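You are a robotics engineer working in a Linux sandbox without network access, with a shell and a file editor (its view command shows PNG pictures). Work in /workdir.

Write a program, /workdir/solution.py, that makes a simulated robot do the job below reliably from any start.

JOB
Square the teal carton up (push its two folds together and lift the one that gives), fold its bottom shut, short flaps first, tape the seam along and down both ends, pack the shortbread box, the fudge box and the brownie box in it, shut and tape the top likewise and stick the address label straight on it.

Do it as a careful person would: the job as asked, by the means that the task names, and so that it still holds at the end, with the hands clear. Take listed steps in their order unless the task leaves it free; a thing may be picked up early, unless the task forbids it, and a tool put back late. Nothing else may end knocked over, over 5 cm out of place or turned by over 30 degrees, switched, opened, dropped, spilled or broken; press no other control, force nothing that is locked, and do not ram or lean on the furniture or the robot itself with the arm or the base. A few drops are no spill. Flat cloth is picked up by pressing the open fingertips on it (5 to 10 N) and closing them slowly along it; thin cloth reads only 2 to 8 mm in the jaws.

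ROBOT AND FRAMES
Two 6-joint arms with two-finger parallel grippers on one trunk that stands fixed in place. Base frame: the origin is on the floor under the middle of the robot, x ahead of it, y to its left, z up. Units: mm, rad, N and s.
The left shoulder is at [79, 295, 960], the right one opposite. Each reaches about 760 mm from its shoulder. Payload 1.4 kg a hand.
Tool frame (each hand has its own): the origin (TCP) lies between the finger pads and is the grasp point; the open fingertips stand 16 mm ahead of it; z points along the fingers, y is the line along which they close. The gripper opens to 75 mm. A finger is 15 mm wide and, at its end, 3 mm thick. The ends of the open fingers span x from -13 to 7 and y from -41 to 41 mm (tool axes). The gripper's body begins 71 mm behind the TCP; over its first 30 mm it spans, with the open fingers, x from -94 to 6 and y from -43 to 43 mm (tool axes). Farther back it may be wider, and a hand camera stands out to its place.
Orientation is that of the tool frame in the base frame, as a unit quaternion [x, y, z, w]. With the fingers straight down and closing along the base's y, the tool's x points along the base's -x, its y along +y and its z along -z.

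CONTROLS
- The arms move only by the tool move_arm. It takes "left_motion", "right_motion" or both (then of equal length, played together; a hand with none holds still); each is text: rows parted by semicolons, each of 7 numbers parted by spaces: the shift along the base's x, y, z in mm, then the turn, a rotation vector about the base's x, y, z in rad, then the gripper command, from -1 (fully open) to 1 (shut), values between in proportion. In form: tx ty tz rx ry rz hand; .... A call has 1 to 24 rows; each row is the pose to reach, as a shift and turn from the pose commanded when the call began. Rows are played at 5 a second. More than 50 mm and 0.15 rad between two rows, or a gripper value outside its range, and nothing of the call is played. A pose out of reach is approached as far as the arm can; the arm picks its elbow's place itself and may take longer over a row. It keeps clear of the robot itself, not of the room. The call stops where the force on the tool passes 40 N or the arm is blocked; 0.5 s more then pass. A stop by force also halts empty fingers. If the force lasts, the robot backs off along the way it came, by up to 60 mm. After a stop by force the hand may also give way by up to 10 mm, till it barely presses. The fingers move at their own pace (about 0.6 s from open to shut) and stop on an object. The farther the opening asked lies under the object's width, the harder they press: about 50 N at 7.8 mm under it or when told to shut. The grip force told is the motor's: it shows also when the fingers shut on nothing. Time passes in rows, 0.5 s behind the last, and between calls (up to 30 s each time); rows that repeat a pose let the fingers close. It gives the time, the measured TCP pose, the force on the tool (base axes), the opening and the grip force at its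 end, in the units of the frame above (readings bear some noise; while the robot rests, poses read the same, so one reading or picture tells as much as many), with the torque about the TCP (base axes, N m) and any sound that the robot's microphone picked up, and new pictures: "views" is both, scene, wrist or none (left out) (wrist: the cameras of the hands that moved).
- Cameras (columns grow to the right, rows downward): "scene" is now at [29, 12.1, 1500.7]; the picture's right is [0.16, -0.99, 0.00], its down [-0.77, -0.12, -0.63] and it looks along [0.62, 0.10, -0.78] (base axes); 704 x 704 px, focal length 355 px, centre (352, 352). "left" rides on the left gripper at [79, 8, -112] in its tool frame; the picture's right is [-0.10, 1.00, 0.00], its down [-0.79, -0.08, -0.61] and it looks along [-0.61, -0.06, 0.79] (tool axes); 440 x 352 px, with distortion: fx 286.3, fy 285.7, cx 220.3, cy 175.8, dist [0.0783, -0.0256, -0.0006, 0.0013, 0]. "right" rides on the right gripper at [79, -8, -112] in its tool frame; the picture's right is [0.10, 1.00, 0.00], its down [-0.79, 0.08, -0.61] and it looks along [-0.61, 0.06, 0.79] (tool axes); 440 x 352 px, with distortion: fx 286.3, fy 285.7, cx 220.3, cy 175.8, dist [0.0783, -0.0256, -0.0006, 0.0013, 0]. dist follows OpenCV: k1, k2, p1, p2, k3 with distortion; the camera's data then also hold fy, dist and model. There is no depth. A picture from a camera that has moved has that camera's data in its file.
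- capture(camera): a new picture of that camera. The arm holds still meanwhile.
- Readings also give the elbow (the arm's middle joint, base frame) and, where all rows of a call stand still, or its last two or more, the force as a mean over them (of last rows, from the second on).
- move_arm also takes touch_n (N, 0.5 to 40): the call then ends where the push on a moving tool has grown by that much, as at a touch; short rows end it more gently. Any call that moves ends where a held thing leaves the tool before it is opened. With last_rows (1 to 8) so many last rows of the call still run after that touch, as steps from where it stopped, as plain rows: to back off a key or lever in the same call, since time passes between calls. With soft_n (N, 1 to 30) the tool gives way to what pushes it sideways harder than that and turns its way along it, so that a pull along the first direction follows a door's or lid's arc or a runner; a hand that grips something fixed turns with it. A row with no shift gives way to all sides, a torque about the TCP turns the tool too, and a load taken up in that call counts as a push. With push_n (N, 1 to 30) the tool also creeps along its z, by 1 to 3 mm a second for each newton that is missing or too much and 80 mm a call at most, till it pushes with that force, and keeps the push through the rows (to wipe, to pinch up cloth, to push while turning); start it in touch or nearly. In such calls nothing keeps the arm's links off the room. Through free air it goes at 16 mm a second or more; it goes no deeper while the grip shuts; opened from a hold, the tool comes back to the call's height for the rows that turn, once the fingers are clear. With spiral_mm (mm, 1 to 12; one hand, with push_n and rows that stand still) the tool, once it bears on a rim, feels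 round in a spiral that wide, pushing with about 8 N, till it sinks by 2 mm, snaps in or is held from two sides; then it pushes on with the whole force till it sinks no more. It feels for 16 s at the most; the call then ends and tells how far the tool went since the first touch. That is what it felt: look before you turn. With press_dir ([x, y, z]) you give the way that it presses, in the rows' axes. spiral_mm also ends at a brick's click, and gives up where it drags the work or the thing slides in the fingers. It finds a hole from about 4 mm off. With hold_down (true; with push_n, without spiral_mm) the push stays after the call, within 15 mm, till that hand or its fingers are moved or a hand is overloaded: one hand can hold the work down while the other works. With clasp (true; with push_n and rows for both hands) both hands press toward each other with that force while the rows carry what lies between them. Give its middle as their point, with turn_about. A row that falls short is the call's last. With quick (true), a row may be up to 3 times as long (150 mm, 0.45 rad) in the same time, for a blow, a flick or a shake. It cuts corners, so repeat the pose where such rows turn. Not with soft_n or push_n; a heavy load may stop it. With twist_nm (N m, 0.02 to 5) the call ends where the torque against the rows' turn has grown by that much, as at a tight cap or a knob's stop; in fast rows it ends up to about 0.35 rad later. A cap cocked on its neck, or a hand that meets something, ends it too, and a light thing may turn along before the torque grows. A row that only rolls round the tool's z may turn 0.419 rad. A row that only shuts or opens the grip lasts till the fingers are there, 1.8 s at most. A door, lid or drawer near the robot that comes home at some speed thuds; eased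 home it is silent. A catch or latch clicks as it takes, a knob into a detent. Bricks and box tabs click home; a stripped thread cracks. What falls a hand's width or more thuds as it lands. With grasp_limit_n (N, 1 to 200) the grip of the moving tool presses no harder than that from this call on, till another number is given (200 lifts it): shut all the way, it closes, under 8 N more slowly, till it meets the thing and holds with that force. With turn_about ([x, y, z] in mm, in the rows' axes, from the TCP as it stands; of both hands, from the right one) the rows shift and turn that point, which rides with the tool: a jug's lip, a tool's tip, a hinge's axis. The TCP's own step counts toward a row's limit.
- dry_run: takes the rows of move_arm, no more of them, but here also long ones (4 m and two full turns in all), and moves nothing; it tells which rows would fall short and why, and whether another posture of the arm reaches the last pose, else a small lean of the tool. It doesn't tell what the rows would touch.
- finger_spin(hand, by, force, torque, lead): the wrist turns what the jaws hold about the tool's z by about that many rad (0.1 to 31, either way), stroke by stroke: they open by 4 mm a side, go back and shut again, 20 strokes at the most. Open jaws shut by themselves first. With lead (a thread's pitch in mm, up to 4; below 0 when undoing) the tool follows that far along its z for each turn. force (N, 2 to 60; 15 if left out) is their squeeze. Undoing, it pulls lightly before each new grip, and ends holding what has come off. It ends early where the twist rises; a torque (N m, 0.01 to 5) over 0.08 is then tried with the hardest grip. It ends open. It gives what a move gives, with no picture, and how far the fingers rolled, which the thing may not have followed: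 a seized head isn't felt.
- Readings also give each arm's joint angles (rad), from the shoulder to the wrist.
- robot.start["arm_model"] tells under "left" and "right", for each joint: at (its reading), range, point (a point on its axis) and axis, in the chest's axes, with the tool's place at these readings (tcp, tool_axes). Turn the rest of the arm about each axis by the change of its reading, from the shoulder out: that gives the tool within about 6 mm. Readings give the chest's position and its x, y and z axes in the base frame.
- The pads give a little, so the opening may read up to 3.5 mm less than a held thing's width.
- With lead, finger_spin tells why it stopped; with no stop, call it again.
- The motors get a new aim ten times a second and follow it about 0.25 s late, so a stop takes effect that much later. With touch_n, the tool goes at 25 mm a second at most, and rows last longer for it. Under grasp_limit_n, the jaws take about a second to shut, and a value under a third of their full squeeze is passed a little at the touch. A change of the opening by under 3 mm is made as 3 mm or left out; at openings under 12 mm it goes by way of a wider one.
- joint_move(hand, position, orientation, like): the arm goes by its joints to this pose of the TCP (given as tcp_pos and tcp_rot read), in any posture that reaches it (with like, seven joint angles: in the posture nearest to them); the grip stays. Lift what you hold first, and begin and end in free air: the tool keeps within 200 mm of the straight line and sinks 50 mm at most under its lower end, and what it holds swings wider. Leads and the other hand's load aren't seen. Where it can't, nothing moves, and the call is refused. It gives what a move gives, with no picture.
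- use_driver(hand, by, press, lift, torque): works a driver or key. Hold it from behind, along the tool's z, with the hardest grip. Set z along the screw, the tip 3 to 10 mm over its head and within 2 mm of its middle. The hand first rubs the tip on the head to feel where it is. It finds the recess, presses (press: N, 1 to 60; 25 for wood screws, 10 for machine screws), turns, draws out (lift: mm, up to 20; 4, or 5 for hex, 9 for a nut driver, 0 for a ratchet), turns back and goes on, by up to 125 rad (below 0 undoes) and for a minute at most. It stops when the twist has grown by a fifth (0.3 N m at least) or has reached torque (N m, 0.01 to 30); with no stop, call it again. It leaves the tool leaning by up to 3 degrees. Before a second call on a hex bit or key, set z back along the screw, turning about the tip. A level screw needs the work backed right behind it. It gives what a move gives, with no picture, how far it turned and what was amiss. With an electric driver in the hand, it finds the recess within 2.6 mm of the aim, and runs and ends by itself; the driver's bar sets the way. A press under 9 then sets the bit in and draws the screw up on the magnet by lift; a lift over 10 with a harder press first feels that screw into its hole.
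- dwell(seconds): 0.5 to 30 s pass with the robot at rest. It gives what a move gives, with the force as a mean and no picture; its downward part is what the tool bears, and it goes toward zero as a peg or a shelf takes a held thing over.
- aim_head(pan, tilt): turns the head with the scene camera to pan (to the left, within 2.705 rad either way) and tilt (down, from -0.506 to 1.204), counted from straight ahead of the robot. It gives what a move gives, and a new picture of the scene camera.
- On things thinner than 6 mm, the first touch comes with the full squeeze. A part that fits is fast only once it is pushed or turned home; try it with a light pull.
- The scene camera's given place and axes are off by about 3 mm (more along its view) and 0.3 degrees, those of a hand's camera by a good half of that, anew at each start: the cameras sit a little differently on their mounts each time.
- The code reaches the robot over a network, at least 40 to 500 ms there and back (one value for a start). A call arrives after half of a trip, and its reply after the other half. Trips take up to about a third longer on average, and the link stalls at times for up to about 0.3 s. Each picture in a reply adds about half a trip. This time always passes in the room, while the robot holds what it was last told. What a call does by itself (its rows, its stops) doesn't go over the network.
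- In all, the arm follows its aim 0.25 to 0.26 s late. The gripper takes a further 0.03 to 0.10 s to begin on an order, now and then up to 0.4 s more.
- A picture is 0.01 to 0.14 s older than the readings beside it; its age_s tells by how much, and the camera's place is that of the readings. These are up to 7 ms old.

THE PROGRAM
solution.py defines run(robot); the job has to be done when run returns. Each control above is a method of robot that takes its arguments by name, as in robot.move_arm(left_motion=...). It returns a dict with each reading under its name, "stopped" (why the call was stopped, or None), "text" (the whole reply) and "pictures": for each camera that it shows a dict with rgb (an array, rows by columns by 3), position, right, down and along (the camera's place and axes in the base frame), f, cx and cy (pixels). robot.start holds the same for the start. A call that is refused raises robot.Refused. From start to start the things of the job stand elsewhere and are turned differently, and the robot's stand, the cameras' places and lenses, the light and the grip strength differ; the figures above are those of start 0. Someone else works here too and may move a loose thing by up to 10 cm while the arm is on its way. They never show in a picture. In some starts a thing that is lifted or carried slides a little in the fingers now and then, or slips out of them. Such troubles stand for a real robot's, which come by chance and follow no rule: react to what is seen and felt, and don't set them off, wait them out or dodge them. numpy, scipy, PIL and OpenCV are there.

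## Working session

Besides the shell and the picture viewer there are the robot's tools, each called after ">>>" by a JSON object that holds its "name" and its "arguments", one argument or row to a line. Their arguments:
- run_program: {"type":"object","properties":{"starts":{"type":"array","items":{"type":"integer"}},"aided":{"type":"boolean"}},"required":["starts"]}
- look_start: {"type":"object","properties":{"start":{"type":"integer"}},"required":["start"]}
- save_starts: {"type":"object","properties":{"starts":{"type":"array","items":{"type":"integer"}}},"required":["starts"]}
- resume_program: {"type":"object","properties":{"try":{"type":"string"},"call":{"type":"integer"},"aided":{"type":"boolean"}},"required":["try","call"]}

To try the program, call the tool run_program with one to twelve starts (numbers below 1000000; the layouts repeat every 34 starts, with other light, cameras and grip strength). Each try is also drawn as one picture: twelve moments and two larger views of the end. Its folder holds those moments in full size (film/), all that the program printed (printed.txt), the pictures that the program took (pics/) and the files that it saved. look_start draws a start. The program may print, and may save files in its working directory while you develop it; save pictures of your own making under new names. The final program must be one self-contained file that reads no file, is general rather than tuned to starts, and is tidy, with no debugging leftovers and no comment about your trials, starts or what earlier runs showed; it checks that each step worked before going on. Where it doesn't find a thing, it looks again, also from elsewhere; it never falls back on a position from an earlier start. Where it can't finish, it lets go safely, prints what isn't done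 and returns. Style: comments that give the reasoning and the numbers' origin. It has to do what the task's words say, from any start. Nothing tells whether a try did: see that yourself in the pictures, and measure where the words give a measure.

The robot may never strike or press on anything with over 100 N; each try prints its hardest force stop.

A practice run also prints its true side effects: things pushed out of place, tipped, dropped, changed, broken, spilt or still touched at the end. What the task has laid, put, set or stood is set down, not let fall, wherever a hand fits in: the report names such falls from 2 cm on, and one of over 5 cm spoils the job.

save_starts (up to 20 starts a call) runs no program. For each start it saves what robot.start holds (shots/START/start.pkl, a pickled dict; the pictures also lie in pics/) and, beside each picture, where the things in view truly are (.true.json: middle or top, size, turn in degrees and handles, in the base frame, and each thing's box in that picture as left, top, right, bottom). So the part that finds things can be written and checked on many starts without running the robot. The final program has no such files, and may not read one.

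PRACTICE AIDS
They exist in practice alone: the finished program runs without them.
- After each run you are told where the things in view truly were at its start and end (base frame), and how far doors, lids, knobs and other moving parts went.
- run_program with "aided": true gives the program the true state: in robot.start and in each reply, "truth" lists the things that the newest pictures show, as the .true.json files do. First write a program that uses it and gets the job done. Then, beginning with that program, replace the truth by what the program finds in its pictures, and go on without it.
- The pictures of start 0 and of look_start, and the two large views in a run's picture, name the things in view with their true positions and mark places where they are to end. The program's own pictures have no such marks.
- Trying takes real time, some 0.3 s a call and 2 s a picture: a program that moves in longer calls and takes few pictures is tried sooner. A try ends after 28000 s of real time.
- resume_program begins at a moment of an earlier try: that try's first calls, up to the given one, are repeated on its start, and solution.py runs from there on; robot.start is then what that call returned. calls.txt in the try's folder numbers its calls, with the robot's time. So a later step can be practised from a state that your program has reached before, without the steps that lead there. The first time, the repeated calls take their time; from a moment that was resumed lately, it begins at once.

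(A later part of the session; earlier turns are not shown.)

```bash
cd /workdir; cat v2/a_geo.py v2/b_arms.py
```

```text
"""Make up, pack, tape and label the teal carton with two arms.

Units are mm, rad, N and s in the robot's base frame. A hand's pose is the
point midway between its fingertips together with its tool axes.
"""
import re
from contextlib import suppress

import cv2
import numpy as np
from scipy.optimize import least_squares
from scipy.spatial.distance import cdist
from scipy.spatial.transform import Rotation

X, Y, Z = np.eye(3)
ZERO = np.zeros(3)
rad = np.radians
HANDS = ('left', 'right')
SIDE = {'left': 1, 'right': -1}
TABLE = 740.0  # height of the table top


class Trouble(Exception):
    """A step did not come out as it should."""


# ---------------------------------------------------------------- geometry

def vec(*v):
    return np.array(v if len(v) > 1 else v[0], float)


def norm(v):
    return np.linalg.norm(v, axis=-1)


def unit(v):
    return np.asarray(v, float) / norm(v)[..., None]


def cross(u, v):
    return vec(u[1] * v[2] - u[2] * v[1], u[2] * v[0] - u[0] * v[2], u[0] * v[1] - u[1] * v[0])


def wrap(angle, period=2 * np.pi):
    return (angle + period / 2) % period - period / 2


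def spin(axis, angle):
    """Rotation matrices about the x (0), y (1) or z (2) axis; angle may be an array."""
    R = np.zeros(np.shape(angle) + (3, 3))
    i, j = (axis + 1) % 3, (axis + 2) % 3
    R[..., axis, axis] = 1
    R[..., i, i] = R[..., j, j] = np.cos(angle)
    R[..., j, i] = np.sin(angle)
    R[..., i, j] = -np.sin(angle)
    return R


def from_vector(v):
    return Rotation.from_rotvec(v).as_matrix()


def to_vector(R):
    return Rotation.from_matrix(R).as_rotvec()


def axes(z, x=None, y=None):
    """Axes with the given z, and x or y as near as may be to the given one."""
    z = unit(z)
    y = unit(cross(z, x) if y is None else y - (y @ z) * z)
    return np.column_stack([cross(y, z), y, z])


def heading(azimuth, dip=0.0):
    return vec(np.cos(azimuth) * np.cos(dip), np.sin(azimuth) * np.cos(dip), -np.sin(dip))


def azimuth(v):
    return np.arctan2(v[1], v[0])


class Block:
    """A box in space: middle, axes (columns) and full size."""

    def __init__(self, middle, R, size):
        self.middle, self.R, self.size = vec(middle), R, vec(size)

    def distance(self, points):
        d = abs((points - self.middle) @ self.R) - self.size / 2
        return norm(np.maximum(d, 0)) + np.minimum(d.max(-1), 0)

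    def at(self, *local):
        return self.middle + self.R @ vec(local)

    def corners(self):
        signs = vec([[i, j, k] for i in (-1, 1) for j in (-1, 1) for k in (-1, 1)])
        return self.middle + (signs * self.size / 2) @ self.R.T

    def placed(self, origin, R):
        return Block(origin + R @ self.middle, R @ self.R, self.size)


# -------------------------------------------------------------- kinematics
# Link lengths and ranges are those of robot.start["arm_model"]. The six angles
# used here are shoulder yaw, shoulder pitch, elbow, wrist pitch, wrist yaw, roll.

RANGE = vec([[-2.58, 3.01], [-1.535, 2.059], [0.035, 3.054], [-1.535, 1.535], [-1.535, 1.535], [-2.059, 2.059]])
UPPER, FORE = 264.0, np.hypot(245, 60)
TOOL = vec([[0, 0, 1], [0, 1, 0], [-1, 0, 0]])  # tool axes in the last link's
TIP = vec(44, 0, 182.3)  # fingertips from the wrist, in tool axes
AHEAD = 16.0  # fingertips ahead of the TCP


def shoulder(hand):
    return vec(60, 300 * SIDE[hand], 960)


def links(hand, q):
    """Origin and axes of the upper arm, forearm, pitch link and tool for joint angles q."""
    q = np.asarray(q)
    R = spin(2, q[..., 0])
    top = shoulder(hand) + 20 * R[..., 0]
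    R1 = R @ spin(1, q[..., 1])
    elbow = top + UPPER * R1[..., 2]
    R2 = R1 @ spin(1, q[..., 2] - np.pi / 2)
    pitch = elbow + R2 @ vec(245, 0, 60)
    R3 = R2 @ spin(1, q[..., 3])
    wrist = pitch + 74 * R3[..., 0]
    T = R3 @ spin(2, q[..., 4]) @ spin(0, q[..., 5]) @ TOOL
    return (top, R1), (elbow, R2), (pitch, R3), (wrist + T @ TIP, T)


def forward(hand, q):
    return links(hand, q)[3]


def inverse(hand, p, R):
    """Joint angles for poses, and how far (rad) each pose keeps from the nearest limit."""
    w = p - R @ TIP - shoulder(hand)
    yaw = np.arctan2(w[..., 1], w[..., 0])
    M = spin(2, -yaw) @ R
    wrist_yaw = np.arcsin(np.clip(M[..., 1, 2], -1, 1))
    pitch = np.arctan2(-M[..., 2, 2], M[..., 0, 2])
    out = np.hypot(w[..., 0], w[..., 1]) - 20 - 74 * np.cos(pitch)
    up = w[..., 2] + 74 * np.sin(pitch)
    d = np.maximum(np.hypot(out, up), 1)
    lift = np.arctan2(out, up) - np.arccos(np.clip((UPPER ** 2 + d * d - FORE ** 2) / (2 * UPPER * d), -1, 1))
    slope = np.arctan2(UPPER * np.cos(lift) - up, out - UPPER * np.sin(lift)) + np.arctan2(60, 245)
    M = spin(2, -wrist_yaw) @ spin(1, -pitch) @ M
    roll = np.arctan2(M[..., 2, 1], M[..., 1, 1])
    q = np.stack([yaw, lift, wrap(slope - lift) + np.pi / 2, wrap(pitch - slope), wrist_yaw, roll], -1)
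    room = np.minimum(q - RANGE[:, 0], RANGE[:, 1] - q).min(-1)
    return q, np.minimum(room, (UPPER + FORE - 2 - d) / 60)


def jacobian(hand, q):
    """Fingertip motion (m, rad) for each radian of each joint."""
    (top, R1), (elbow, _), (pitch, R3), (tip, T) = links(hand, q)
    wrist = tip - T @ TIP
    axis = np.stack([Z + 0 * tip] + [R1[..., 1]] * 3 + [R3[..., 2], T[..., 2]], -2)
    through = np.stack([shoulder(hand) + 0 * tip, top, elbow, pitch, wrist, wrist], -2)
    return np.concatenate([np.cross(axis, (tip[..., None, :] - through) / 1000), axis], -1)


def hand_shape():
    """Balls that cover the shut hand (tool axes, from the fingertips): x, y, z, radius, jaw."""
    balls = []
    # The finger is a wedge: upright on the camera's side, sloping on the other, thickening upward.
    for back, x0 in ((0, -8), (10, -15), (22, -25), (38, -40), (58, -62), (70, -92)):
        for x in np.linspace(x0, 6, 2 + int((6 - x0) / 25)):
            balls += [(x, s * (3 + back * 0.29), -back, 0, s) for s in (-1, 1)]
    balls += [(x, y, -86, 12, 0) for x in np.linspace(-87, -3, 6) for y in (-34, -12, 12, 34) if x in (-87, -3) or abs(y) > 30]
    balls += [(-44, 0, z, 32, 0) for z in (-120, -150, -182)]
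    balls += [(x, 0, -132, 8, 0) for x in (0, 20, 40, 60)] + [(85, y, -134, 17, 0) for y in (-8, 8)]  # camera
    return vec(balls)


HAND_BALLS = hand_shape()
FORE_BALLS = vec([[245, 0, 60, 50], [185, 0, 60, 42], [125, 0, 55, 42], [65, 0, 40, 56], [0, 0, 10, 85]])
PITCH_BALLS = vec([[81, 0, 72, 33], [51, 0, 70, 32], [74, 0, 45, 32], [66, 0, 2, 33], [24, 0, 30, 33]])
RADII = np.r_[HAND_BALLS[:, 3], FORE_BALLS[:, 3], PITCH_BALLS[:, 3]]
# How far each ball lies from the fingertips: the first centimetres are meant to touch the work.
BEHIND = np.r_[-HAND_BALLS[:, 2], np.full(10, 200.0)]


def arm_balls(hand, q, width):
    """Centres of the balls that cover hand, wrist and forearm, for rows of joint angles."""
    _, (elbow, R2), (pitch, R3), (tip, T) = links(hand, q)
    local = HAND_BALLS[:, :3] + np.multiply.outer(np.multiply.outer(width / 2, HAND_BALLS[:, 4]), Y)
    parts = (tip, T, local), (elbow, R2, FORE_BALLS[:, :3]), (pitch, R3, PITCH_BALLS[:, :3])
    return np.concatenate([p[:, None] + b @ R.transpose(0, 2, 1) for p, R, b in parts], 1)


def arm_gap(left, right):
    return min((cdist(a, b) - RADII - RADII[:, None]).min() for a, b in zip(left, right))


# ------------------------------------------------------------------ motion
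# The joints are springs with dry friction. Both were measured from the readings:
# a row is commanded beyond its aim by the friction's lag and by the deflection
# that makes the wanted force, so forces need no sensor.

STIFFNESS = vec(80, 80, 80, 10, 10, 10)  # N m / rad
LAG = vec(4.5, 13, 10, 11, 9, 8) / 1000  # rad


class Short(Trouble):
    """A row was not played to its end."""


class Key:
    """A pose to pass, the jaws' opening there, and the force (N) and torque (N m) to exert.

    weight (N) is what the hand carries besides, at centre in the tool's axes.
    """

    weight, centre = 0.0, ZERO

    def __init__(self, p, R, width=0.0, force=ZERO, torque=ZERO, weight=0.0, centre=ZERO):
        self.p, self.R, self.width = vec(p), R, float(width)
        self.force, self.torque, self.weight, self.centre = vec(force), vec(torque), weight, centre

    def load(self):
        lift = self.weight * Z
        return np.concatenate([self.force + lift, self.torque + cross(self.R @ self.centre, lift) / 1000])

    def but(self, shift=ZERO, **changes):
        return Key(**{**vars(self), 'p': self.p + shift, **changes})

    def towards(self, other, part):
        mix = {k: v + (getattr(other, k) - v) * part for k, v in vars(self).items() if k != 'R'}
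        return Key(R=from_vector(to_vector(other.R @ self.R.T) * part) @ self.R, **mix)


def solve(hand, keys):
    """Joint angles at the keys, those to command for the keys' forces, and the room left to the limits."""
    q, room = inverse(hand, vec([k.p for k in keys]), vec([k.R for k in keys]))
    load = vec([k.load() for k in keys])
    if not load.any():
        return q, q, room
    aim = q + (jacobian(hand, q) @ load[..., None])[..., 0] / STIFFNESS
    # The elbow must not be commanded through the stretched posture, at 0.24 rad.
    limit = np.minimum(np.minimum(aim - RANGE[:, 0], RANGE[:, 1] - aim).min(-1), aim[:, 2] - 0.35)
    return q, aim, np.minimum(room, limit)


class Arms:
    """Both arms, moved in true poses: the readings are corrected by the joints' zero errors."""

    def __init__(self, robot):
        self.robot = robot
        self.reading = dict(robot.start)
        self.zero = {h: np.zeros(6) for h in HANDS}
        self.bias = {h: np.zeros(6) for h in HANDS}
        self.commanded, self.goal, self.drift = {}, {}, {}
        self.stopped = []  # the hands that were stopped since they were last at rest
        for hand in HANDS:
            self.restart(hand, self.opening(hand))

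    def restart(self, hand, width):
        """Take the measured pose as the commanded one, as the robot does after a stop."""
        R = Rotation.from_quat(self.reading[hand + '_tcp_rot']).as_matrix()
        self.commanded[hand] = vec(self.reading[hand + '_tcp_pos']), R
        self.goal[hand] = Key(*self.pose(hand), width)
        self.drift[hand] = np.zeros(6)

    def resume(self, hand):
        """In free air after a stop: the pose that the robot then took is not told, so it is given a known one."""
        p, R = self.commanded[hand]
        self.stopped = [other for other in self.stopped if other != hand]
        with suppress(self.robot.Refused):
            self.note(self.robot.joint_move(hand=hand, position=p.tolist(), orientation=Rotation.from_matrix(R).as_quat().tolist(),
                                            like=list(self.reading[hand + '_joint angles'])))

    def note(self, reply):
        self.reading.update(reply)
        return reply

    def read_joints(self, hand):
        j, s = self.reading[hand + '_joint angles'], SIDE[hand]
        return vec(-s * j[0], j[1], j[3], j[4], s * (j[5] - np.pi / 2), -s * j[6])

    def joints(self, hand):
        return self.read_joints(hand) + self.zero[hand]

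    def pose(self, hand):
        return forward(hand, self.joints(hand))

    def opening(self, hand):
        return self.reading[hand + '_grip_width']

    def push(self, hand):
        """The force at the fingertips, from how far the joints are sprung; the wrist's tell it best."""
        q, aim, _ = solve(hand, [self.goal[hand]])
        torque = STIFFNESS * (aim[0] - self.joints(hand))
        doubt = STIFFNESS * LAG
        return np.linalg.lstsq(jacobian(hand, q[0])[:, :3] / doubt[:, None], torque / doubt, rcond=None)[0]

    def wait(self, seconds):
        self.note(self.robot.dwell(seconds=seconds))

    def rows(self, hand, keys):
        """TCP poses to command for the keys, and which way each joint's friction then acts."""
        q, aim, room = solve(hand, [self.goal[hand]] + keys)
        if room[1:].min() < min(room[0], 0) - 0.02:
            raise Trouble('a pose is out of the %s arm\'s reach' % hand)
        drift = [self.drift[hand]]
        for change in np.diff(q, axis=0):
            drift.append(np.clip(drift[-1] + change / 0.003, -1, 1))
        aim = aim[1:] - self.zero[hand] + self.bias[hand] + vec(drift[1:]) * LAG
        p, R = forward(hand, np.clip(aim, RANGE[:, 0] + 0.01, RANGE[:, 1] - 0.01))
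        return p - AHEAD * R[..., 2], R, drift[1:]

    def move(self, step=35.0, options=None, **paths):
        """Take one or both hands through their keys, in step with each other, at most step mm a row."""
        paths = {h: [p] if isinstance(p, Key) else list(p) for h, p in paths.items()}
        count = max(map(len, paths.values()))
        paths = {h: [self.goal[h]] + p + p[-1:] * (count - len(p)) for h, p in paths.items()}
        pieces = np.ones(count)
        for keys in paths.values():
            for i, (a, b) in enumerate(zip(keys, keys[1:])):
                pieces[i] = max(pieces[i], norm(b.p - a.p) / step, norm(to_vector(b.R @ a.R.T)) * 300 / step,
                                norm(b.force - a.force) / 2.5, abs(b.width - a.width) / 20)
        paths = {h: [a.towards(b, (j + 1) / n) for a, b, n in zip(keys, keys[1:], np.ceil(pieces - 1e-6))
                     for j in range(int(n))] for h, keys in paths.items()}
        rows = {h: list(zip(*self.rows(h, keys), keys)) for h, keys in paths.items()}
        self.keep_within_limits(rows)
        for first in range(0, len(next(iter(rows.values()))), 24):
            self.play({h: r[first:first + 24] for h, r in rows.items()}, options or {})

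    def keep_within_limits(self, rows):
        """Halve the rows that would pass move_arm's 50 mm or 0.15 rad."""
        i = 0
        while i < len(next(iter(rows.values()))):
            before = {h: r[i - 1][:2] if i else self.commanded[h] for h, r in rows.items()}
            steps = {h: (r[i][0] - before[h][0], to_vector(r[i][1] @ before[h][1].T)) for h, r in rows.items()}
            if all(norm(shift) < 49 and norm(turn) < 0.148 for shift, turn in steps.values()):
                i += 1
                continue
            for h, (shift, turn) in steps.items():
                rows[h].insert(i, (before[h][0] + shift / 2, from_vector(turn / 2) @ before[h][1]) + rows[h][i][2:])

    def play(self, rows, options):
        motion = {}
        for hand, part in rows.items():
            p0, R0 = self.commanded[hand]
            lines = [(*(p - p0), *to_vector(R @ R0.T), np.clip(1 - k.width / 37.5, -1, 1)) for p, R, _, k in part]
            motion[hand + '_motion'] = ';'.join(' '.join('%.4f' % v for v in line) for line in lines)
        reply = self.note(self.robot.move_arm(**motion, **options))
        short = re.findall(r'(\w+) hand out of reach.*?row (\d+).*?short by ([\d.]+) mm and ([\d.]+) rad', reply['text'])
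        for hand, part in rows.items():
            part = [self.commanded[hand]] + part[:min([int(row) for _, row, *_ in short], default=24)]
            (p0, R0, *_), (p, R, self.drift[hand], self.goal[hand]) = part[-2:]
            # A row that falls short is the call's last, and stays commanded as far as it got.
            turn = to_vector(R0 @ R.T)
            back = min(1, sum((float(mm) + 300 * float(angle)) / (norm(p0 - p) + 300 * norm(turn) + 0.1) for h, _, mm, angle in short if h == hand))
            self.commanded[hand] = p + back * (p0 - p), from_vector(back * turn) @ R
            if reply['stopped']:
                self.restart(hand, self.goal[hand].width)
                self.stopped.append(hand)
        if reply['stopped']:
            raise Trouble(reply['stopped'])
        if short:
            raise Short(next(line for line in reply['text'].splitlines() if 'out of reach' in line))

    def jaws(self, hand, width, **options):
        """Open or shut one hand where it is, and give the fingers time to arrive."""
        self.move(options=options, **{hand: [self.goal[hand].but(width=width)] * 3})

    def settle(self, *hands):
        """In free air, take out what the joints still miss of their goal."""
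        for hand in hands:
            miss = solve(hand, [self.goal[hand]])[0][0] - self.joints(hand)
            self.bias[hand] = np.clip(self.bias[hand] + 0.7 * miss, -0.03, 0.03)


# ---------------------------------------------------------------- planning

# The robot's column, plate and shoulders, as large as dry_run shows it to take them, less 8 mm.
BODY = [Block((0, 0, 1200), np.eye(3), (110, 110, 700)), Block((0, 0, 849), np.eye(3), (340, 960, 30))] + [
    Block(shoulder(hand), np.eye(3), (120, 110, 200)) for hand in HANDS]


def clearance(balls, blocks, spare=0.0):
    """Least gap between the arm and the blocks, sparing the first mm of the fingers."""
    keep = BEHIND >= spare
    gaps = [(b.distance(balls[..., keep, :]) - RADII[keep]).min() for b in blocks]
    # A sheet of card may pass between the balls: then there are some close to both of its faces.
    for sheet in (b for b, gap in zip(blocks, gaps[:]) if b.size[2] < 5 and gap < 16):
        local = (balls - sheet.middle) @ sheet.R
        inset = (sheet.size[:2] / 2 - abs(local[..., :2])).min(-1)
        gaps.append(-np.minimum(*[np.where(abs(local[..., 2] - side) < 9, inset, -99).max(-1) for side in (-9, 9)]).max())
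    return min(gaps, default=99.0)


def rate(paths, blocks, work=None, spare=20.0, table=True):
    """Margins (mm) of hands' paths: to joint limits (100 mm a rad), things, the work and each other.

    work(i) gives the blocks that are being handled, as they stand at key i.
    """
    margins, aimed = [], []
    for hand, keys in paths.items():
        q, aim, room = solve(hand, keys)
        width = vec([k.width for k in keys])
        balls = arm_balls(hand, q, width)
        margins += [100 * room.min(), clearance(balls, blocks + BODY)]
        if table:
            margins.append((balls[..., 2] - RADII - TABLE)[:, BEHIND >= spare].min() + 10)
        if work:
            margins.append(min(clearance(b, work(i), spare) for i, b in enumerate(balls)) + 10)
        # The robot keeps its arms apart by their commanded poses, not by the true ones.
        aimed.append((balls, balls if aim is q else arm_balls(hand, aim, width)))
        # It takes an arm for blocked that stays some 120 mm behind its command.
        margins.append(125 - norm(aimed[-1][1] - balls)[:, 0].max())
    if len(aimed) == 2:
        margins.append(min(arm_gap(a, b) for a, b in zip(*aimed)) - 15)
    return vec(margins)


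def merit(margins):
    """A soft minimum, so that every narrow margin counts and none beyond some 40 mm does."""
    return -8 * np.logaddexp.reduce(-np.append(margins, 45) / 8)


def best(margins_of, first, low, high, rounds=250):
    """The numbers within bounds that give the widest margins, by a random climb from a first guess."""
    rng = np.random.default_rng(0)
    low, high = vec(low), vec(high)
    x = np.clip(vec(first), low, high)
    top = merit(margins_of(x))
    for i in range(rounds):
        if top > 33:
            break
        width = (high - low) * 0.35 * 0.15 ** (i / rounds) * (rng.random(len(x)) < max(0.4, 1.5 / len(x)))
        trial = np.clip(x + width * rng.standard_normal(len(x)), low, high)
        value = merit(margins_of(trial)) if width.any() else top
        if value > top:
            x, top = trial, value
    return x, margins_of(x)


def best_of(margins_of, choices, rounds=80, tried=3):
    """The best of several ways, each given as (way, first guess, low, high); the most promising are refined."""
    choices = sorted(choices, key=lambda choice: -merit(margins_of(choice[0], vec(choice[1]))))
    found = []
    for way, *bounds in choices[:tried]:
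        found.append((way, *best(lambda v: margins_of(way, v), *bounds, rounds)))
        if merit(found[-1][2]) > 25:
            break
    return max(found, key=lambda plan: merit(plan[2]))


def route(hand, start, goal, blocks, held=None, other=None):
    """Joint angles along a clear way from one key to another, or None.

    held are balls (tool axes: x, y, z, radius) of what the hand carries, other the balls of the other arm.
    """
    (q0, q1), _, _ = solve(hand, [start, goal])
    radii = RADII if held is None else np.r_[RADII, held[:, 3]]

    def gaps(q):
        balls = arm_balls(hand, q, np.full(len(q), max(start.width, goal.width)))
        if held is not None:
            p, R = forward(hand, q)
            balls = np.concatenate([balls, p[:, None] + held[:, :3] @ R.transpose(0, 2, 1)], 1)
        d = [balls[..., 2] - TABLE] + [b.distance(balls) for b in blocks + BODY]
        if other is not None:
            d.append((cdist(balls.reshape(-1, 3), other) - RADII).min(1).reshape(len(q), -1) - 15)
        return (np.min(d, 0) - radii).min(1), balls

    def through(vias):
        stops = [q0] + vias + [q1]
        counts = [2 + int(abs((b - a) * (550, 550, 400, 300, 250, 200)).max() / 25) for a, b in zip(stops, stops[1:])]
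        q = np.vstack([q0] + [np.linspace(a, b, n)[1:] for a, b, n in zip(stops, stops[1:], counts)])
        gap, balls = gaps(q)
        gone = np.r_[0, np.cumsum(norm(np.diff(balls, axis=0)).max(1))]
        # Near its two ends the way may be as narrow as they are.
        spare = gap - np.minimum(30, np.minimum(gap[0] + 0.15 * gone, gap[-1] + 0.15 * (gone[-1] - gone)) - 3)
        return spare.min(), q, gone, vias, spare.argmin(), np.searchsorted(np.cumsum(vec(counts) - 1), spare.argmin())

    def near(key, shift):
        q, room = inverse(hand, key.p + shift, key.R)
        return [q] if room > 0.03 else []

    def varied(q, spread, lift):
        q = q + rng.normal(0, spread, 6) - rng.uniform(0, lift) * vec(0, 1, 0, 0, 0, 0)
        return np.clip(q, np.maximum(RANGE[:, 0] + 0.1, (-9, -9, 0.6, -9, -9, -9)), RANGE[:, 1] - 0.1)

    rng = np.random.default_rng(1)
    tries = [[]] + [near(start, h * Z) + near(goal, h * Z) for h in (60, 130)]
    tries += [near(start, -h * start.R[:, 2]) + near(goal, -h * goal.R[:, 2]) for h in (50, 100)]
    found = None
    for i in range(400):
        if i < len(tries):
            vias = tries[i]
        elif i < 70:
            ends = [near(k, rng.normal(0, 35, 3) + rng.uniform(0, 90) * Z - rng.uniform(0, 70) * k.R[:, 2]) for k in (start, goal)]
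            vias = ends[0] + [varied((q0 + q1) / 2, 0.25, 0.6)] * (rng.random() < 0.6) + ends[1]
        else:  # the best way so far is bent where it is narrowest
            _, q, _, vias, narrowest, leg = found
            size = rng.uniform(0.03, 0.25)
            vias = vias[:leg] + [varied(q[narrowest], size, size)] + vias[leg:]
            if len(vias) > 1 and rng.random() < len(vias) / 6:
                del vias[rng.choice([k for k in (leg - 1, leg + 1) if 0 <= k < len(vias)])]
        way = through(vias)
        if found is None or way[0] > found[0]:
            found = way
        if found[0] >= -i / 40:
            break
    return found[1:3] if found[0] > -14 else None


def travel(arms, blocks, held=None, step=42.0, **goals):
    """Take hands through free air to their goals: together where they keep apart, else one by one."""
    held = held or {}

    def balls(hand, key):
        return arm_balls(hand, solve(hand, [key])[0], vec([key.width]))[0]

    def keys(hand, way, count=None):
        q, gone = way
        count = count or 1 + int(gone[-1] / step)
        parts = np.arange(1, count + 1) / count
        p, R = forward(hand, np.column_stack([np.interp(parts * gone[-1], gone, j) for j in q.T]))
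        return [arms.goal[hand].towards(goals[hand], f).but(p=a, R=b) for f, a, b in zip(parts, p, R)]

    if len(goals) == 2:
        ways = {h: route(h, arms.goal[h], goals[h], blocks, held.get(h)) for h in HANDS}
        if all(ways.values()) and not held:
            count = 1 + int(max(w[1][-1] for w in ways.values()) / step)
            paths = {h: keys(h, ways[h], count) for h in HANDS}
            gap = [arm_gap(*([balls(h, paths[h][i])] for h in HANDS)) for i in range(count)]
            if min(gap) > min(40, gap[0] - 3, gap[-1] - 3):
                return arms.move(step=49, **paths)
    for order in (list(goals), list(goals)[::-1])[:len(goals)]:
        now, ways = dict(arms.goal), {}
        for hand in order:
            other = HANDS[hand == 'left']
            ways[hand] = route(hand, now[hand], goals[hand], blocks, held.get(hand), balls(other, now[other]))
            now[hand] = goals[hand]
        if all(ways.values()) and (len(goals) == 1 or arm_gap([balls(order[0], goals[order[0]])], [balls(order[1], arms.goal[order[1]])]) > 15):
            for hand in order:
                arms.move(step=49, **{hand: keys(hand, ways[hand])})
            return None
    raise Trouble('no clear way for the arm')
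```

```bash
cd /workdir; cat v2/h_job.py | sed -n 1,420p
```

```text
# ----------------------------------------------------------------- the job

# At rest the hands are out to the sides, and the scene camera sees the whole table.
REST = {hand: Key(*forward(hand, vec(1.15 * SIDE[hand], -0.1, 1.7, 1.1, 0, 0))) for hand in HANDS}
UNKNOWN = Block((600, 0, TABLE + 45), np.eye(3), (800, 1600, 90))  # whatever may lie on the table


class Job:
    def __init__(self, robot):
        self.arms = Arms(robot)
        self.eyes = Eyes(self.arms)
        self.edge = self.c = self.station = self.gun_home = self.gun_work = None
        self.keep_clear = []  # where no box may lie
        self.places = {}  # x, y and yaw of what lies on the table
        self.packed = {}  # toward which end of the carton each box lies
        self.carried = {}  # for a hand that has lifted a box or the gun: its name and the grip's key

    # ---- moving about

    def things(self, *but):
        return [leaflets(self.edge)] + [b for name, place in self.places.items() if name not in but for b in solid(name, place)]

    def blocks(self, *but):
        return self.things(*but) + self.c.blocks()

    def park(self, *hands, blocks=()):
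        goals = {hand: REST[hand] for hand in hands or HANDS if norm(self.arms.goal[hand].p - REST[hand].p) > 1}
        if goals:
            travel(self.arms, self.blocks() + list(blocks), **goals)
        for hand in set(goals) & set(self.arms.stopped):
            self.arms.resume(hand)

    def reach(self, blocks=None, held=None, **goals):
        """Take hands to their keys, with the other one at rest."""
        for hand in set(HANDS) - set(goals):
            self.park(hand)
        travel(self.arms, blocks or self.blocks(), held, **goals)
        self.arms.settle(*goals)

    def put_back(self, hand):
        """What is in the jaws is set down where it was taken."""
        name, grip = self.carried[hand]
        held = gun_held() if name == 'tape gun' else box_held(box_at(name, *self.places[name]), grip)
        travel(self.arms, self.blocks(name), {hand: held}, **{hand: grip.but(70 * Z)})
        self.arms.move(10, **{hand: [grip.but(10 * Z), grip, grip.but(weight=0)]})
        free = grip.but(weight=0, width=min(75, self.arms.opening(hand) + 26))
        del self.carried[hand]
        self.arms.move(20, **{hand: [free] * 3 + [free.but(90 * Z)]})

    def let_go(self):
        """What is still in the jaws is put back; empty hands relax, open and draw back by the first way that is free."""
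        arms = self.arms
        for hand in HANDS:
            for _ in range(3):
                with suppress(Trouble):
                    if hand in self.carried:
                        arms.move(**{hand: [arms.goal[hand].but(width=0)] * 7})
                        if arms.opening(hand) < 15:
                            del self.carried[hand]
                        else:
                            self.put_back(hand)
            if hand in self.carried:
                raise Trouble('the %s could not be put back' % self.carried[hand][0])
            if norm(arms.goal[hand].p - REST[hand].p) > 1:
                key = Key(*arms.pose(hand), min(75, arms.opening(hand) + 25))
                with suppress(Trouble):
                    arms.move(12, **{hand: [key] * 3})
                for way in [part * unit(way) for part in (60, 30) for way in (Z / 2 - key.R[:, 2], Z, -key.R[:, 2], X + Z)]:
                    with suppress(Trouble):
                        arms.move(12, **{hand: key.but(way)})
                        break

    def attempt(self, step, *args, look=None, tries=4):
        """A step that went wrong is begun anew, after a fresh look."""
        for left in range(tries)[::-1]:
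            try:
                return step(*args)
            except Trouble as trouble:
                if not left:
                    raise
                print('trying again:', trouble)
            self.let_go()
            (look or self.see_carton)()

    def hold(self, hand, width, what):
        """Check that the jaws have shut on something so thick; the pads give by up to 3.5 mm."""
        if not max(width - 6, 1) < self.arms.opening(hand) < width + 3:
            raise Trouble('the %s is not in the jaws' % what)

    # ---- looking

    def look_at(self, x, y, height, distance, avoid=(), blocks=()):
        at, blocks = vec(x, y, TABLE + height), self.blocks() + [UNKNOWN, *blocks]
        hand, key = plan_look(at, distance, blocks, self.c.blocks() if self.c.turns and height < 100 else [], avoid)
        self.reach(blocks, **{hand: key})
        return self.eyes.look(hand)

    def locate(self, name):
        """The scene camera suggests where a thing lies, and a hand's camera confirms it; else that one searches the table.

        Glare may wash a thing out or fake one, so a doubtful sight counts only if one from elsewhere agrees.
        """
        model, _, height, size, _, turn = LOOKS[name]
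        last = [(self.places.pop(name), 0.5)] if name in self.places else []
        self.park(blocks=[UNKNOWN])
        guesses, sights = find(self.eyes.look(), name, self.edge)[:3] + last, []
        sweep = [(self.edge + x, y) for y in (150, -100, -350, -550) for x in (100, 280)]
        while len(sights) < 16 and (guesses or sweep):
            guesses = [g for g in guesses if sum(norm((place - g[0])[:2]) < 30 for place, *_ in sights) < (3 if g[1] > 0.4 else 1)]
            guesses.sort(key=lambda g: g[1])
            if guesses and (guesses[-1][1] > 0.35 or len(sweep) in (0, 8) and not sights):
                guess = guesses.pop()[0]
                earlier = [sight for sight in sights if norm((sight[0] - guess)[:2]) < 30]
                view = self.look_at(*guess[:2], height, 200 + 1.2 * size, [eye for *_, eye in earlier])
                place, share = fit(view, model, guess, 30, turn if name in BOXES else 0.3)
                share *= view.coverage(model(*place))
                if name == 'tape gun' and view.coverage(handle_parts(*place)) > 0.5:  # the round roll fits at any yaw
                    share = min(share, 0.3 + fit(view, handle_parts, place, 8, 0.05)[1])
                agreeing = [(good, other) for other, good, _ in earlier if min(good, share) > 0.4 and norm((other - place)[:2]) < 8]
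                if share > 0.7 or agreeing:
                    self.places[name] = max(agreeing + [(share, place)], key=lambda sight: sight[0])[1]
                    return
                sights.append((place if share > 0.4 else guess, share, view.eye))
                guesses += [(place, share)] * bool(share > 0.4)
            elif sweep:
                view = self.look_at(*sweep.pop(0), height, 330)
            else:
                break
            guesses += find(view, name, self.edge)[:1]
        place, share, _ = max(sights, key=lambda sight: sight[1], default=(None, 0, None))
        if share < 0.45:
            raise Trouble('the %s was not found' % name)
        self.places[name] = place

    def look_again(self, hand, name, span=20, turn=0.15):
        """From just before the grip, where the arm's errors are nearly those of the grip itself."""
        model, view = handle_parts if name == 'tape gun' else LOOKS[name][0], self.eyes.look(hand)
        place, share = fit(view, model, self.places[name], span, turn)
        # Glare may wash out most of a thing, but the rest would hardly fit just there by chance.
        if share < (0.25 if norm((place - self.places[name])[:2]) < 12 else 0.45):
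            raise Trouble('the %s has moved' % name)
        self.places[name] = place

    def watch(self, view):
        """Someone else may move a loose thing: one that shows better elsewhere is located anew, and a box put out of the way."""
        for name in [name for name in (*BOXES, 'tape gun') if name in self.places]:
            model, here = LOOKS[name][0], self.places[name]
            there, share = fit(view, model, here, 110, 0.5)
            if norm((there - here)[:2]) > 20 and share * view.coverage(model(*there)) > max(0.3, fit(view, model, here, 10, 0.1)[1] + 0.2):
                self.places[name] = there
                self.locate(name)
                if name in BOXES:
                    self.clear_away(name, self.keep_clear)
                else:
                    self.choose_station(self.places[name][1])
                self.park()
                return True
        return False

    def see_carton(self, *states):
        """Find the carton near where it should be, in the one of these states that fits best."""
        states = states or [self.c]
        self.park(blocks=[b for c in states for b in c.blocks()])
        view = self.eyes.look()
        for span, turn in ((30, 0.2), (140, 0.7)):
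            c, share = likeliest(view, states, span, turn)
            if share > 0.65:
                break
        if share < 0.5:
            self.c = states[0]
            raise Trouble('the carton does not look as it should')
        self.c = c
        return self.see_carton() if self.watch(view) else view

    def carton_unmoved(self):
        seen, share = fit_carton(self.eyes.look(), self.c, 12, 0.05)
        if share < 0.4 or norm(seen.middle - self.c.middle) > 10:
            raise Trouble('the carton has moved')

    def find_flat(self):
        travel(self.arms, [UNKNOWN], **REST)
        view = self.eyes.look()
        self.edge = table_edge(view)
        found = find(view, 'carton', self.edge)
        if not found or found[0][1] < 0.5:
            raise Trouble('the flat carton was not found')
        self.c = flat_at(*found[0][0])
        return view

    def calibrate(self, views, blocks, near):
        """The hands are read up to 6 degrees off; their cameras' views of the flat carton tell by how much."""
        for hand in HANDS:
            for key in calibration_keys(hand, self.c, blocks, near):
                self.reach(blocks, **{hand: key})
                views.append(self.eyes.look(hand))
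        self.park(blocks=blocks)
        self.carton_unmoved()
        self.c, shares = self.eyes.calibrate(views, self.c)
        views[1:] = [view for view, share in zip(views[1:], shares[1:]) if share > 0.3]
        if min(sum(view.camera == hand for view in views) for hand in HANDS) < 3:
            raise Trouble('the hands\' cameras disagree')

    def survey(self):
        self.arms.robot.aim_head(pan=-0.1, tilt=1.0)
        views = [self.find_flat()]
        self.calibrate(views, self.things() + [UNKNOWN], False)
        for place, _ in find(views[0], 'tray', self.edge)[:1]:
            self.places['tray'] = place
        for name in ('label', *BOXES, 'tape gun'):
            self.locate(name)
        self.calibrate(views, self.blocks(), True)
        self.see_carton()
        self.choose_station(-np.inf)
        self.gun_work = work_place(self.places['tape gun'], [leaflets(self.edge)] + disc((*self.station[:2], TABLE), 150, 400))
        self.choose_station(self.places['tape gun'][1])

    def choose_station(self, gun_y):
        """The standing carton needs 160 mm all round, more toward the label's feeder and the gun's nose."""
        x = min(max(self.edge + 145, STATION[0]), self.edge + DEPTH - 130)
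        y = max(min(STATION[1], self.places['label'][1] - 205), gun_y + 300)
        self.station = vec(x, y, best_yaw(x, y))

    # ---- making room

    def slide(self, hand, keys, force):
        """Press on a thing and draw it along, till the joints' readings show that the hand has gone the whole way."""
        arms, down = self.arms, -force * Z
        arms.move(8, **{hand: [keys[0], keys[0].but(force=down)]})
        goal = arms.pose(hand)[0] + keys[-1].p - keys[0].p
        pull = 0.5 * force * unit(keys[-1].p - keys[0].p)  # card on the table rubs with about half of the load
        arms.move(8, **{hand: [key.but(force=down + pull) for key in keys[1:]]})
        for _ in range(4):
            miss = (goal - arms.pose(hand)[0]) * (1, 1, 0)
            if norm(miss) < 6 or miss @ pull < 0:
                break
            pull = pull + 0.06 * miss + 0.6 * unit(miss)
            arms.move(8, **{hand: [keys[-1].but(force=down + pull)] * 2})
        key = keys[-1].but(-miss)
        arms.move(12, **{hand: [key.but(force=down), key, key.but(40 * Z)]})

    def flat_stages(self, to):
        start, end = [vec(*c.middle[:2], c.yaw) for c in (self.c, to)]
        return [flat_at(*place) for place in np.linspace(start, end, 5)]

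    def slide_flat(self, to):
        stages = self.flat_stages(to)
        hand, keys, _ = plan_press([c.middle for c in stages], [c.yaw - self.c.yaw for c in stages], 75, self.things(), [(-1.2, 1.2)])
        self.reach(**{hand: keys[0].but(40 * Z)})
        self.carton_unmoved()
        self.slide(hand, keys, 7)
        self.see_carton(to)

    def draw_nearer(self, name):
        """A box beyond the jaws' reach is raked toward the robot."""
        hand, v, _ = plan_rake(box_at(name, *self.places[name]), self.things(name))
        self.reach(**{hand: rake_keys(box_at(name, *self.places[name]), *v)[0]})
        self.look_again(hand, name)
        self.arms.move(6, **{hand: rake_keys(box_at(name, *self.places[name]), *v)[1:]})
        self.places[name] -= 40 * X
        self.locate(name)

    def grab(self, hand, name, grip_of):
        """Take a box with 15 N, which doesn't dent it, and lift it just clear of the others."""
        self.reach(**{hand: grip_of(box_at(name, *self.places[name])).but(50 * Z)})
        self.look_again(hand, name)
        grip = grip_of(box_at(name, *self.places[name]))
        self.arms.move(10, **{hand: [grip.but(40 * Z), grip]})
        self.arms.move(options=dict(grasp_limit_n=15), **{hand: [grip.but(width=0)] * 7})
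        self.hold(hand, BOXES[name][1], name)
        self.carried[hand] = [name, grip.but(width=0, weight=1.0)]
        self.arms.move(12, **{hand: grip.but(40 * Z, width=0, weight=1.0)})
        self.hold(hand, BOXES[name][1], name)

    def relay(self, name, keep_clear):
        """Put a box out of the way, if possible where the right hand can take it for packing."""
        blocks, corner = self.blocks(name), (self.edge, self.places['tape gun'][1] - 40)
        plan = plan_relay(box_at(name, *self.places[name]), name, blocks, corner, keep_clear)
        if not plan:
            return self.draw_nearer(name)
        _, hand, way, v, spot = plan
        self.grab(hand, name, lambda box: pick_key(box, way, *v))
        put = box_key(spot, way, *v[:2]).but(weight=1.0)
        travel(self.arms, blocks, {hand: box_held(spot, put)}, **{hand: put.but(45 * Z)})
        self.arms.move(8, **{hand: [put, put.but(weight=0, force=-Z)]})
        self.hold(hand, BOXES[name][1], name)
        free = put.but(weight=0, width=75)
        self.carried.clear()
        self.arms.move(15, **{hand: [free] * 4 + [free.but(45 * Z)]})
        self.places[name] = vec(*spot.middle[:2], azimuth(spot.R[:, 0]))
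        return self.look_again(hand, name, 35, 0.4)

    def meets(self, name, blocks):
        box = box_at(name, *self.places[name])
        outline = vec([box.at(x, y, 0) for x in np.linspace(-0.5, 0.5, 4) * box.size[0] for y in (-26, 26)]) * (1, 1, 0) + TABLE * Z
        return any(b.distance(outline).min() < 4 for b in blocks)

    def clear_away(self, name, blocks):
        for _ in range(5):
            self.attempt(lambda: self.meets(name, blocks) and self.relay(name, blocks), look=lambda: self.locate(name))

    def gun_room(self):
        """What the gun sweeps when it is turned."""
        return [b for place in np.linspace(self.places['tape gun'], self.gun_work, 4) for b in solid('tape gun', place)]

    def make_room(self):
        """The flat carton is laid where both hands get at it, and no box stays where it is going to move."""
        x, y, _ = self.station
        gun = self.places['tape gun']
        flat = flat_at(min(x, 475, self.edge + DEPTH - 142), max(gun[1] + 290, y - 75, -235), -np.pi / 2)
        # The hands need room to the left of the flat carton and in front of it; behind the standing one they don't reach.
        zones = (flat.middle, (270, 425, 200)), (flat.middle - 150 * X, (130, 220, 200)), ((x + 150, y, TABLE), (300, 320, 200))
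        keep_clear = disc((x, y, TABLE), 165, 200) + self.gun_room() + [Block(middle, np.eye(3), size) for middle, size in zones]
        slides = 0
        for _ in range(12):
            # Pressed by two fingertips, the carton follows only roughly; after two tries, less will do.
            laid = norm(self.c.middle - flat.middle) < 16 + 7 * slides and abs(self.c.yaw - flat.yaw) < rad(7 + 3 * slides)
            swept = [] if laid else [Block(c.middle, c.R, (362, 255, 200)) for c in self.flat_stages(flat)[1:]]
            in_way = [name for name in BOXES if self.meets(name, swept or keep_clear)]
            if in_way:
                self.clear_away(in_way[0], swept + keep_clear)
                self.see_carton()
            elif swept:
                self.attempt(self.slide_flat, flat)
                slides += 1
            else:
                self.keep_clear = keep_clear
                return
        raise Trouble('there is no room for the carton')

    # ---- squaring up

    def pry_flap(self):
        """Under the edge of the upper bottom flap there is a gap of 5 mm: the lower finger feels for it and hooks in."""
        arms, c = self.arms, with_flap(self.c, 0)
        keys, lift, _ = plan_pry(c, self.things())
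        self.reach(**{hand: k[0] for hand, k in keys.items()})
        self.carton_unmoved()
        R, ahead, edge = keys['right'][0].R, c.R[:, 1], flap_edge(c, 0)

        def low(p, force=ZERO, width=PRY_WIDTH):
            return lower_finger(p, R, width, force)

        def tip():
            return arms.pose('right')[0] - low(ZERO).p
        hold, top = keys['left'][1], edge + 12 * ahead + CARD * Z
        arms.move(20, left=hold.but(10 * Z, force=ZERO), right=low(top + 12 * Z))
        arms.move(6, left=hold, right=[low(top), low(top - 3 * Z, -1.5 * Z)])
        # Where the finger meets the flap's face gives the height; where it then meets its edge, the distance.
        up = min((tip() - top)[2], 4)
        start = (edge - 12 * ahead) * (1, 1, 0) + (TABLE + CARD + up) * Z
        arms.move(10, right=[low(tip() + 8 * Z), low(start + 16 * Z), low(start)])
        arms.move(5, right=low(start + 20 * ahead - (tip() - start)[2] * Z))
        hooked = tip()
        arms.move(5, right=[low(hooked, 2 * ahead), low(hooked + 3 * Z, 2.5 * ahead + Z)])
        # The pad clings to the edge. Wedging it deeper would shove the carton, so it lifts till the flap takes a set.
        way = unit(Z + 0.5 * ahead)
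        for _ in range(12):
            angle = np.arcsin(np.clip(((tip() - hooked)[2] - 5) / FLAP, 0, 1))
            if angle > rad(31):
                break
            arms.move(right=[low(tip() + 4 * way, np.clip(arms.push('right') @ way + 1, 2.5, 8) * way)] * 2)
        arms.wait(4)
        shift = np.clip((tip() - flap_edge(c, angle)) @ ahead - 5, -8, 20) * ahead + (up - 2) * Z
        inside = [low(shift + flap_edge(c, rad(10)) + depth * R[:, 2]) for depth in (4, 17)]
        shutting = [low(shift + flap_edge(c, rad(20)) + 18 * R[:, 2], 2 * way, width) for width in (PRY_WIDTH, 18, 4)]
        bend, further, loose, away = [k.but(shift) for k in keys['right'][3:]]
        arms.move(6, right=inside)
        arms.move(6, dict(grasp_limit_n=45), right=shutting + [bend] * 4)
        self.hold('right', CARD + 4, 'flap')
        # Held bent for some seconds, the flap stays up by itself.
        arms.move(10, right=further)
        arms.wait(6)
        off = hold.but(force=ZERO)
        arms.move(12, right=[loose.but(width=0)] * 2 + [loose] * 2 + [away])
        arms.move(12, left=[off, off.but(40 * Z)])
        self.see_carton(with_flap(c, RAISED), with_flap(c, RAISED / 2))
        if -self.c.flaps[BOTTOM, 'back'] < ENOUGH:
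            raise Trouble('the flap did not stay up')

    def swing(self):
        """The left hand pushes its fold toward the other one, which the right hand lifts by the flap next to it."""
        arms = self.arms
        if self.c.shear < rad(15) and -self.c.flaps[BOTTOM, 'back'] < ENOUGH:
            self.pry_flap()
        c = self.c
        swing, side, _ = plan_swing(c, self.things())
        keys, entry, (dip, skew) = swing_keys(c, swing, side), entry_keys(c, *swing[3:5], side), swing[3:5]
        first = keys['left'][0].but(force=ZERO)
        self.reach(left=first.but(40 * Z), right=entry[0])
        self.carton_unmoved()
        arms.move(8, left=[first.but(10 * Z), first, first.but(force=-6 * Z * (c.shear < rad(15)))])
        arms.move(10, dict(grasp_limit_n=45), right=entry[1:] + entry[-1:] * 4)
        self.hold('right', CARD + 2, 'flap')
        arms.move(10, **keys)
        self.hold('right', CARD, 'flap')
        # The folds spring back, so they are bent well past square and held there.
        self.c = c = swing_stages(with_flap(c, 0), swing)[-1]
        keys, off = overbend_keys(c, dip, skew, side), arms.goal['left'].but(force=ZERO)
        arms.move(10, left=off, right=keys[0])
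        arms.move(left=[off.but(10 * Z - 45 * off.R[:, 2]), off.but(60 * Z - 130 * off.R[:, 2])])
        self.park('left')
        arms.move(10, right=keys[1:])
        arms.wait(8)
        self.c = c = c.but(shear=np.pi / 2)
        key = flap_key(c, dip, skew, side)
        arms.move(10, right=key)
        self.hold('right', CARD, 'flap')
        self.stand(key, dip, skew, side)

    def square(self):
        def look():
            """A carton that has left the jaws may lie more or less open, or stand already."""
            lying = self.c.but(turns=0, yaw=-np.pi / 2 if self.c.turns else self.c.yaw, flaps=None)
            states = [with_flap(lying.but(shear=rad(shear)), RAISED) for shear in (2, 25, 45, 65, 85)] + [lying.but(shear=rad(2))]
            self.see_tumbled(*[c.moved_to(self.c.middle) for c in states + [lying.but(turns=1, shear=rad(85), yaw=self.station[2])]])
        self.attempt(lambda: self.c.turns or self.swing(), look=look, tries=5)

    def stand(self, key, dip, skew, side):
```

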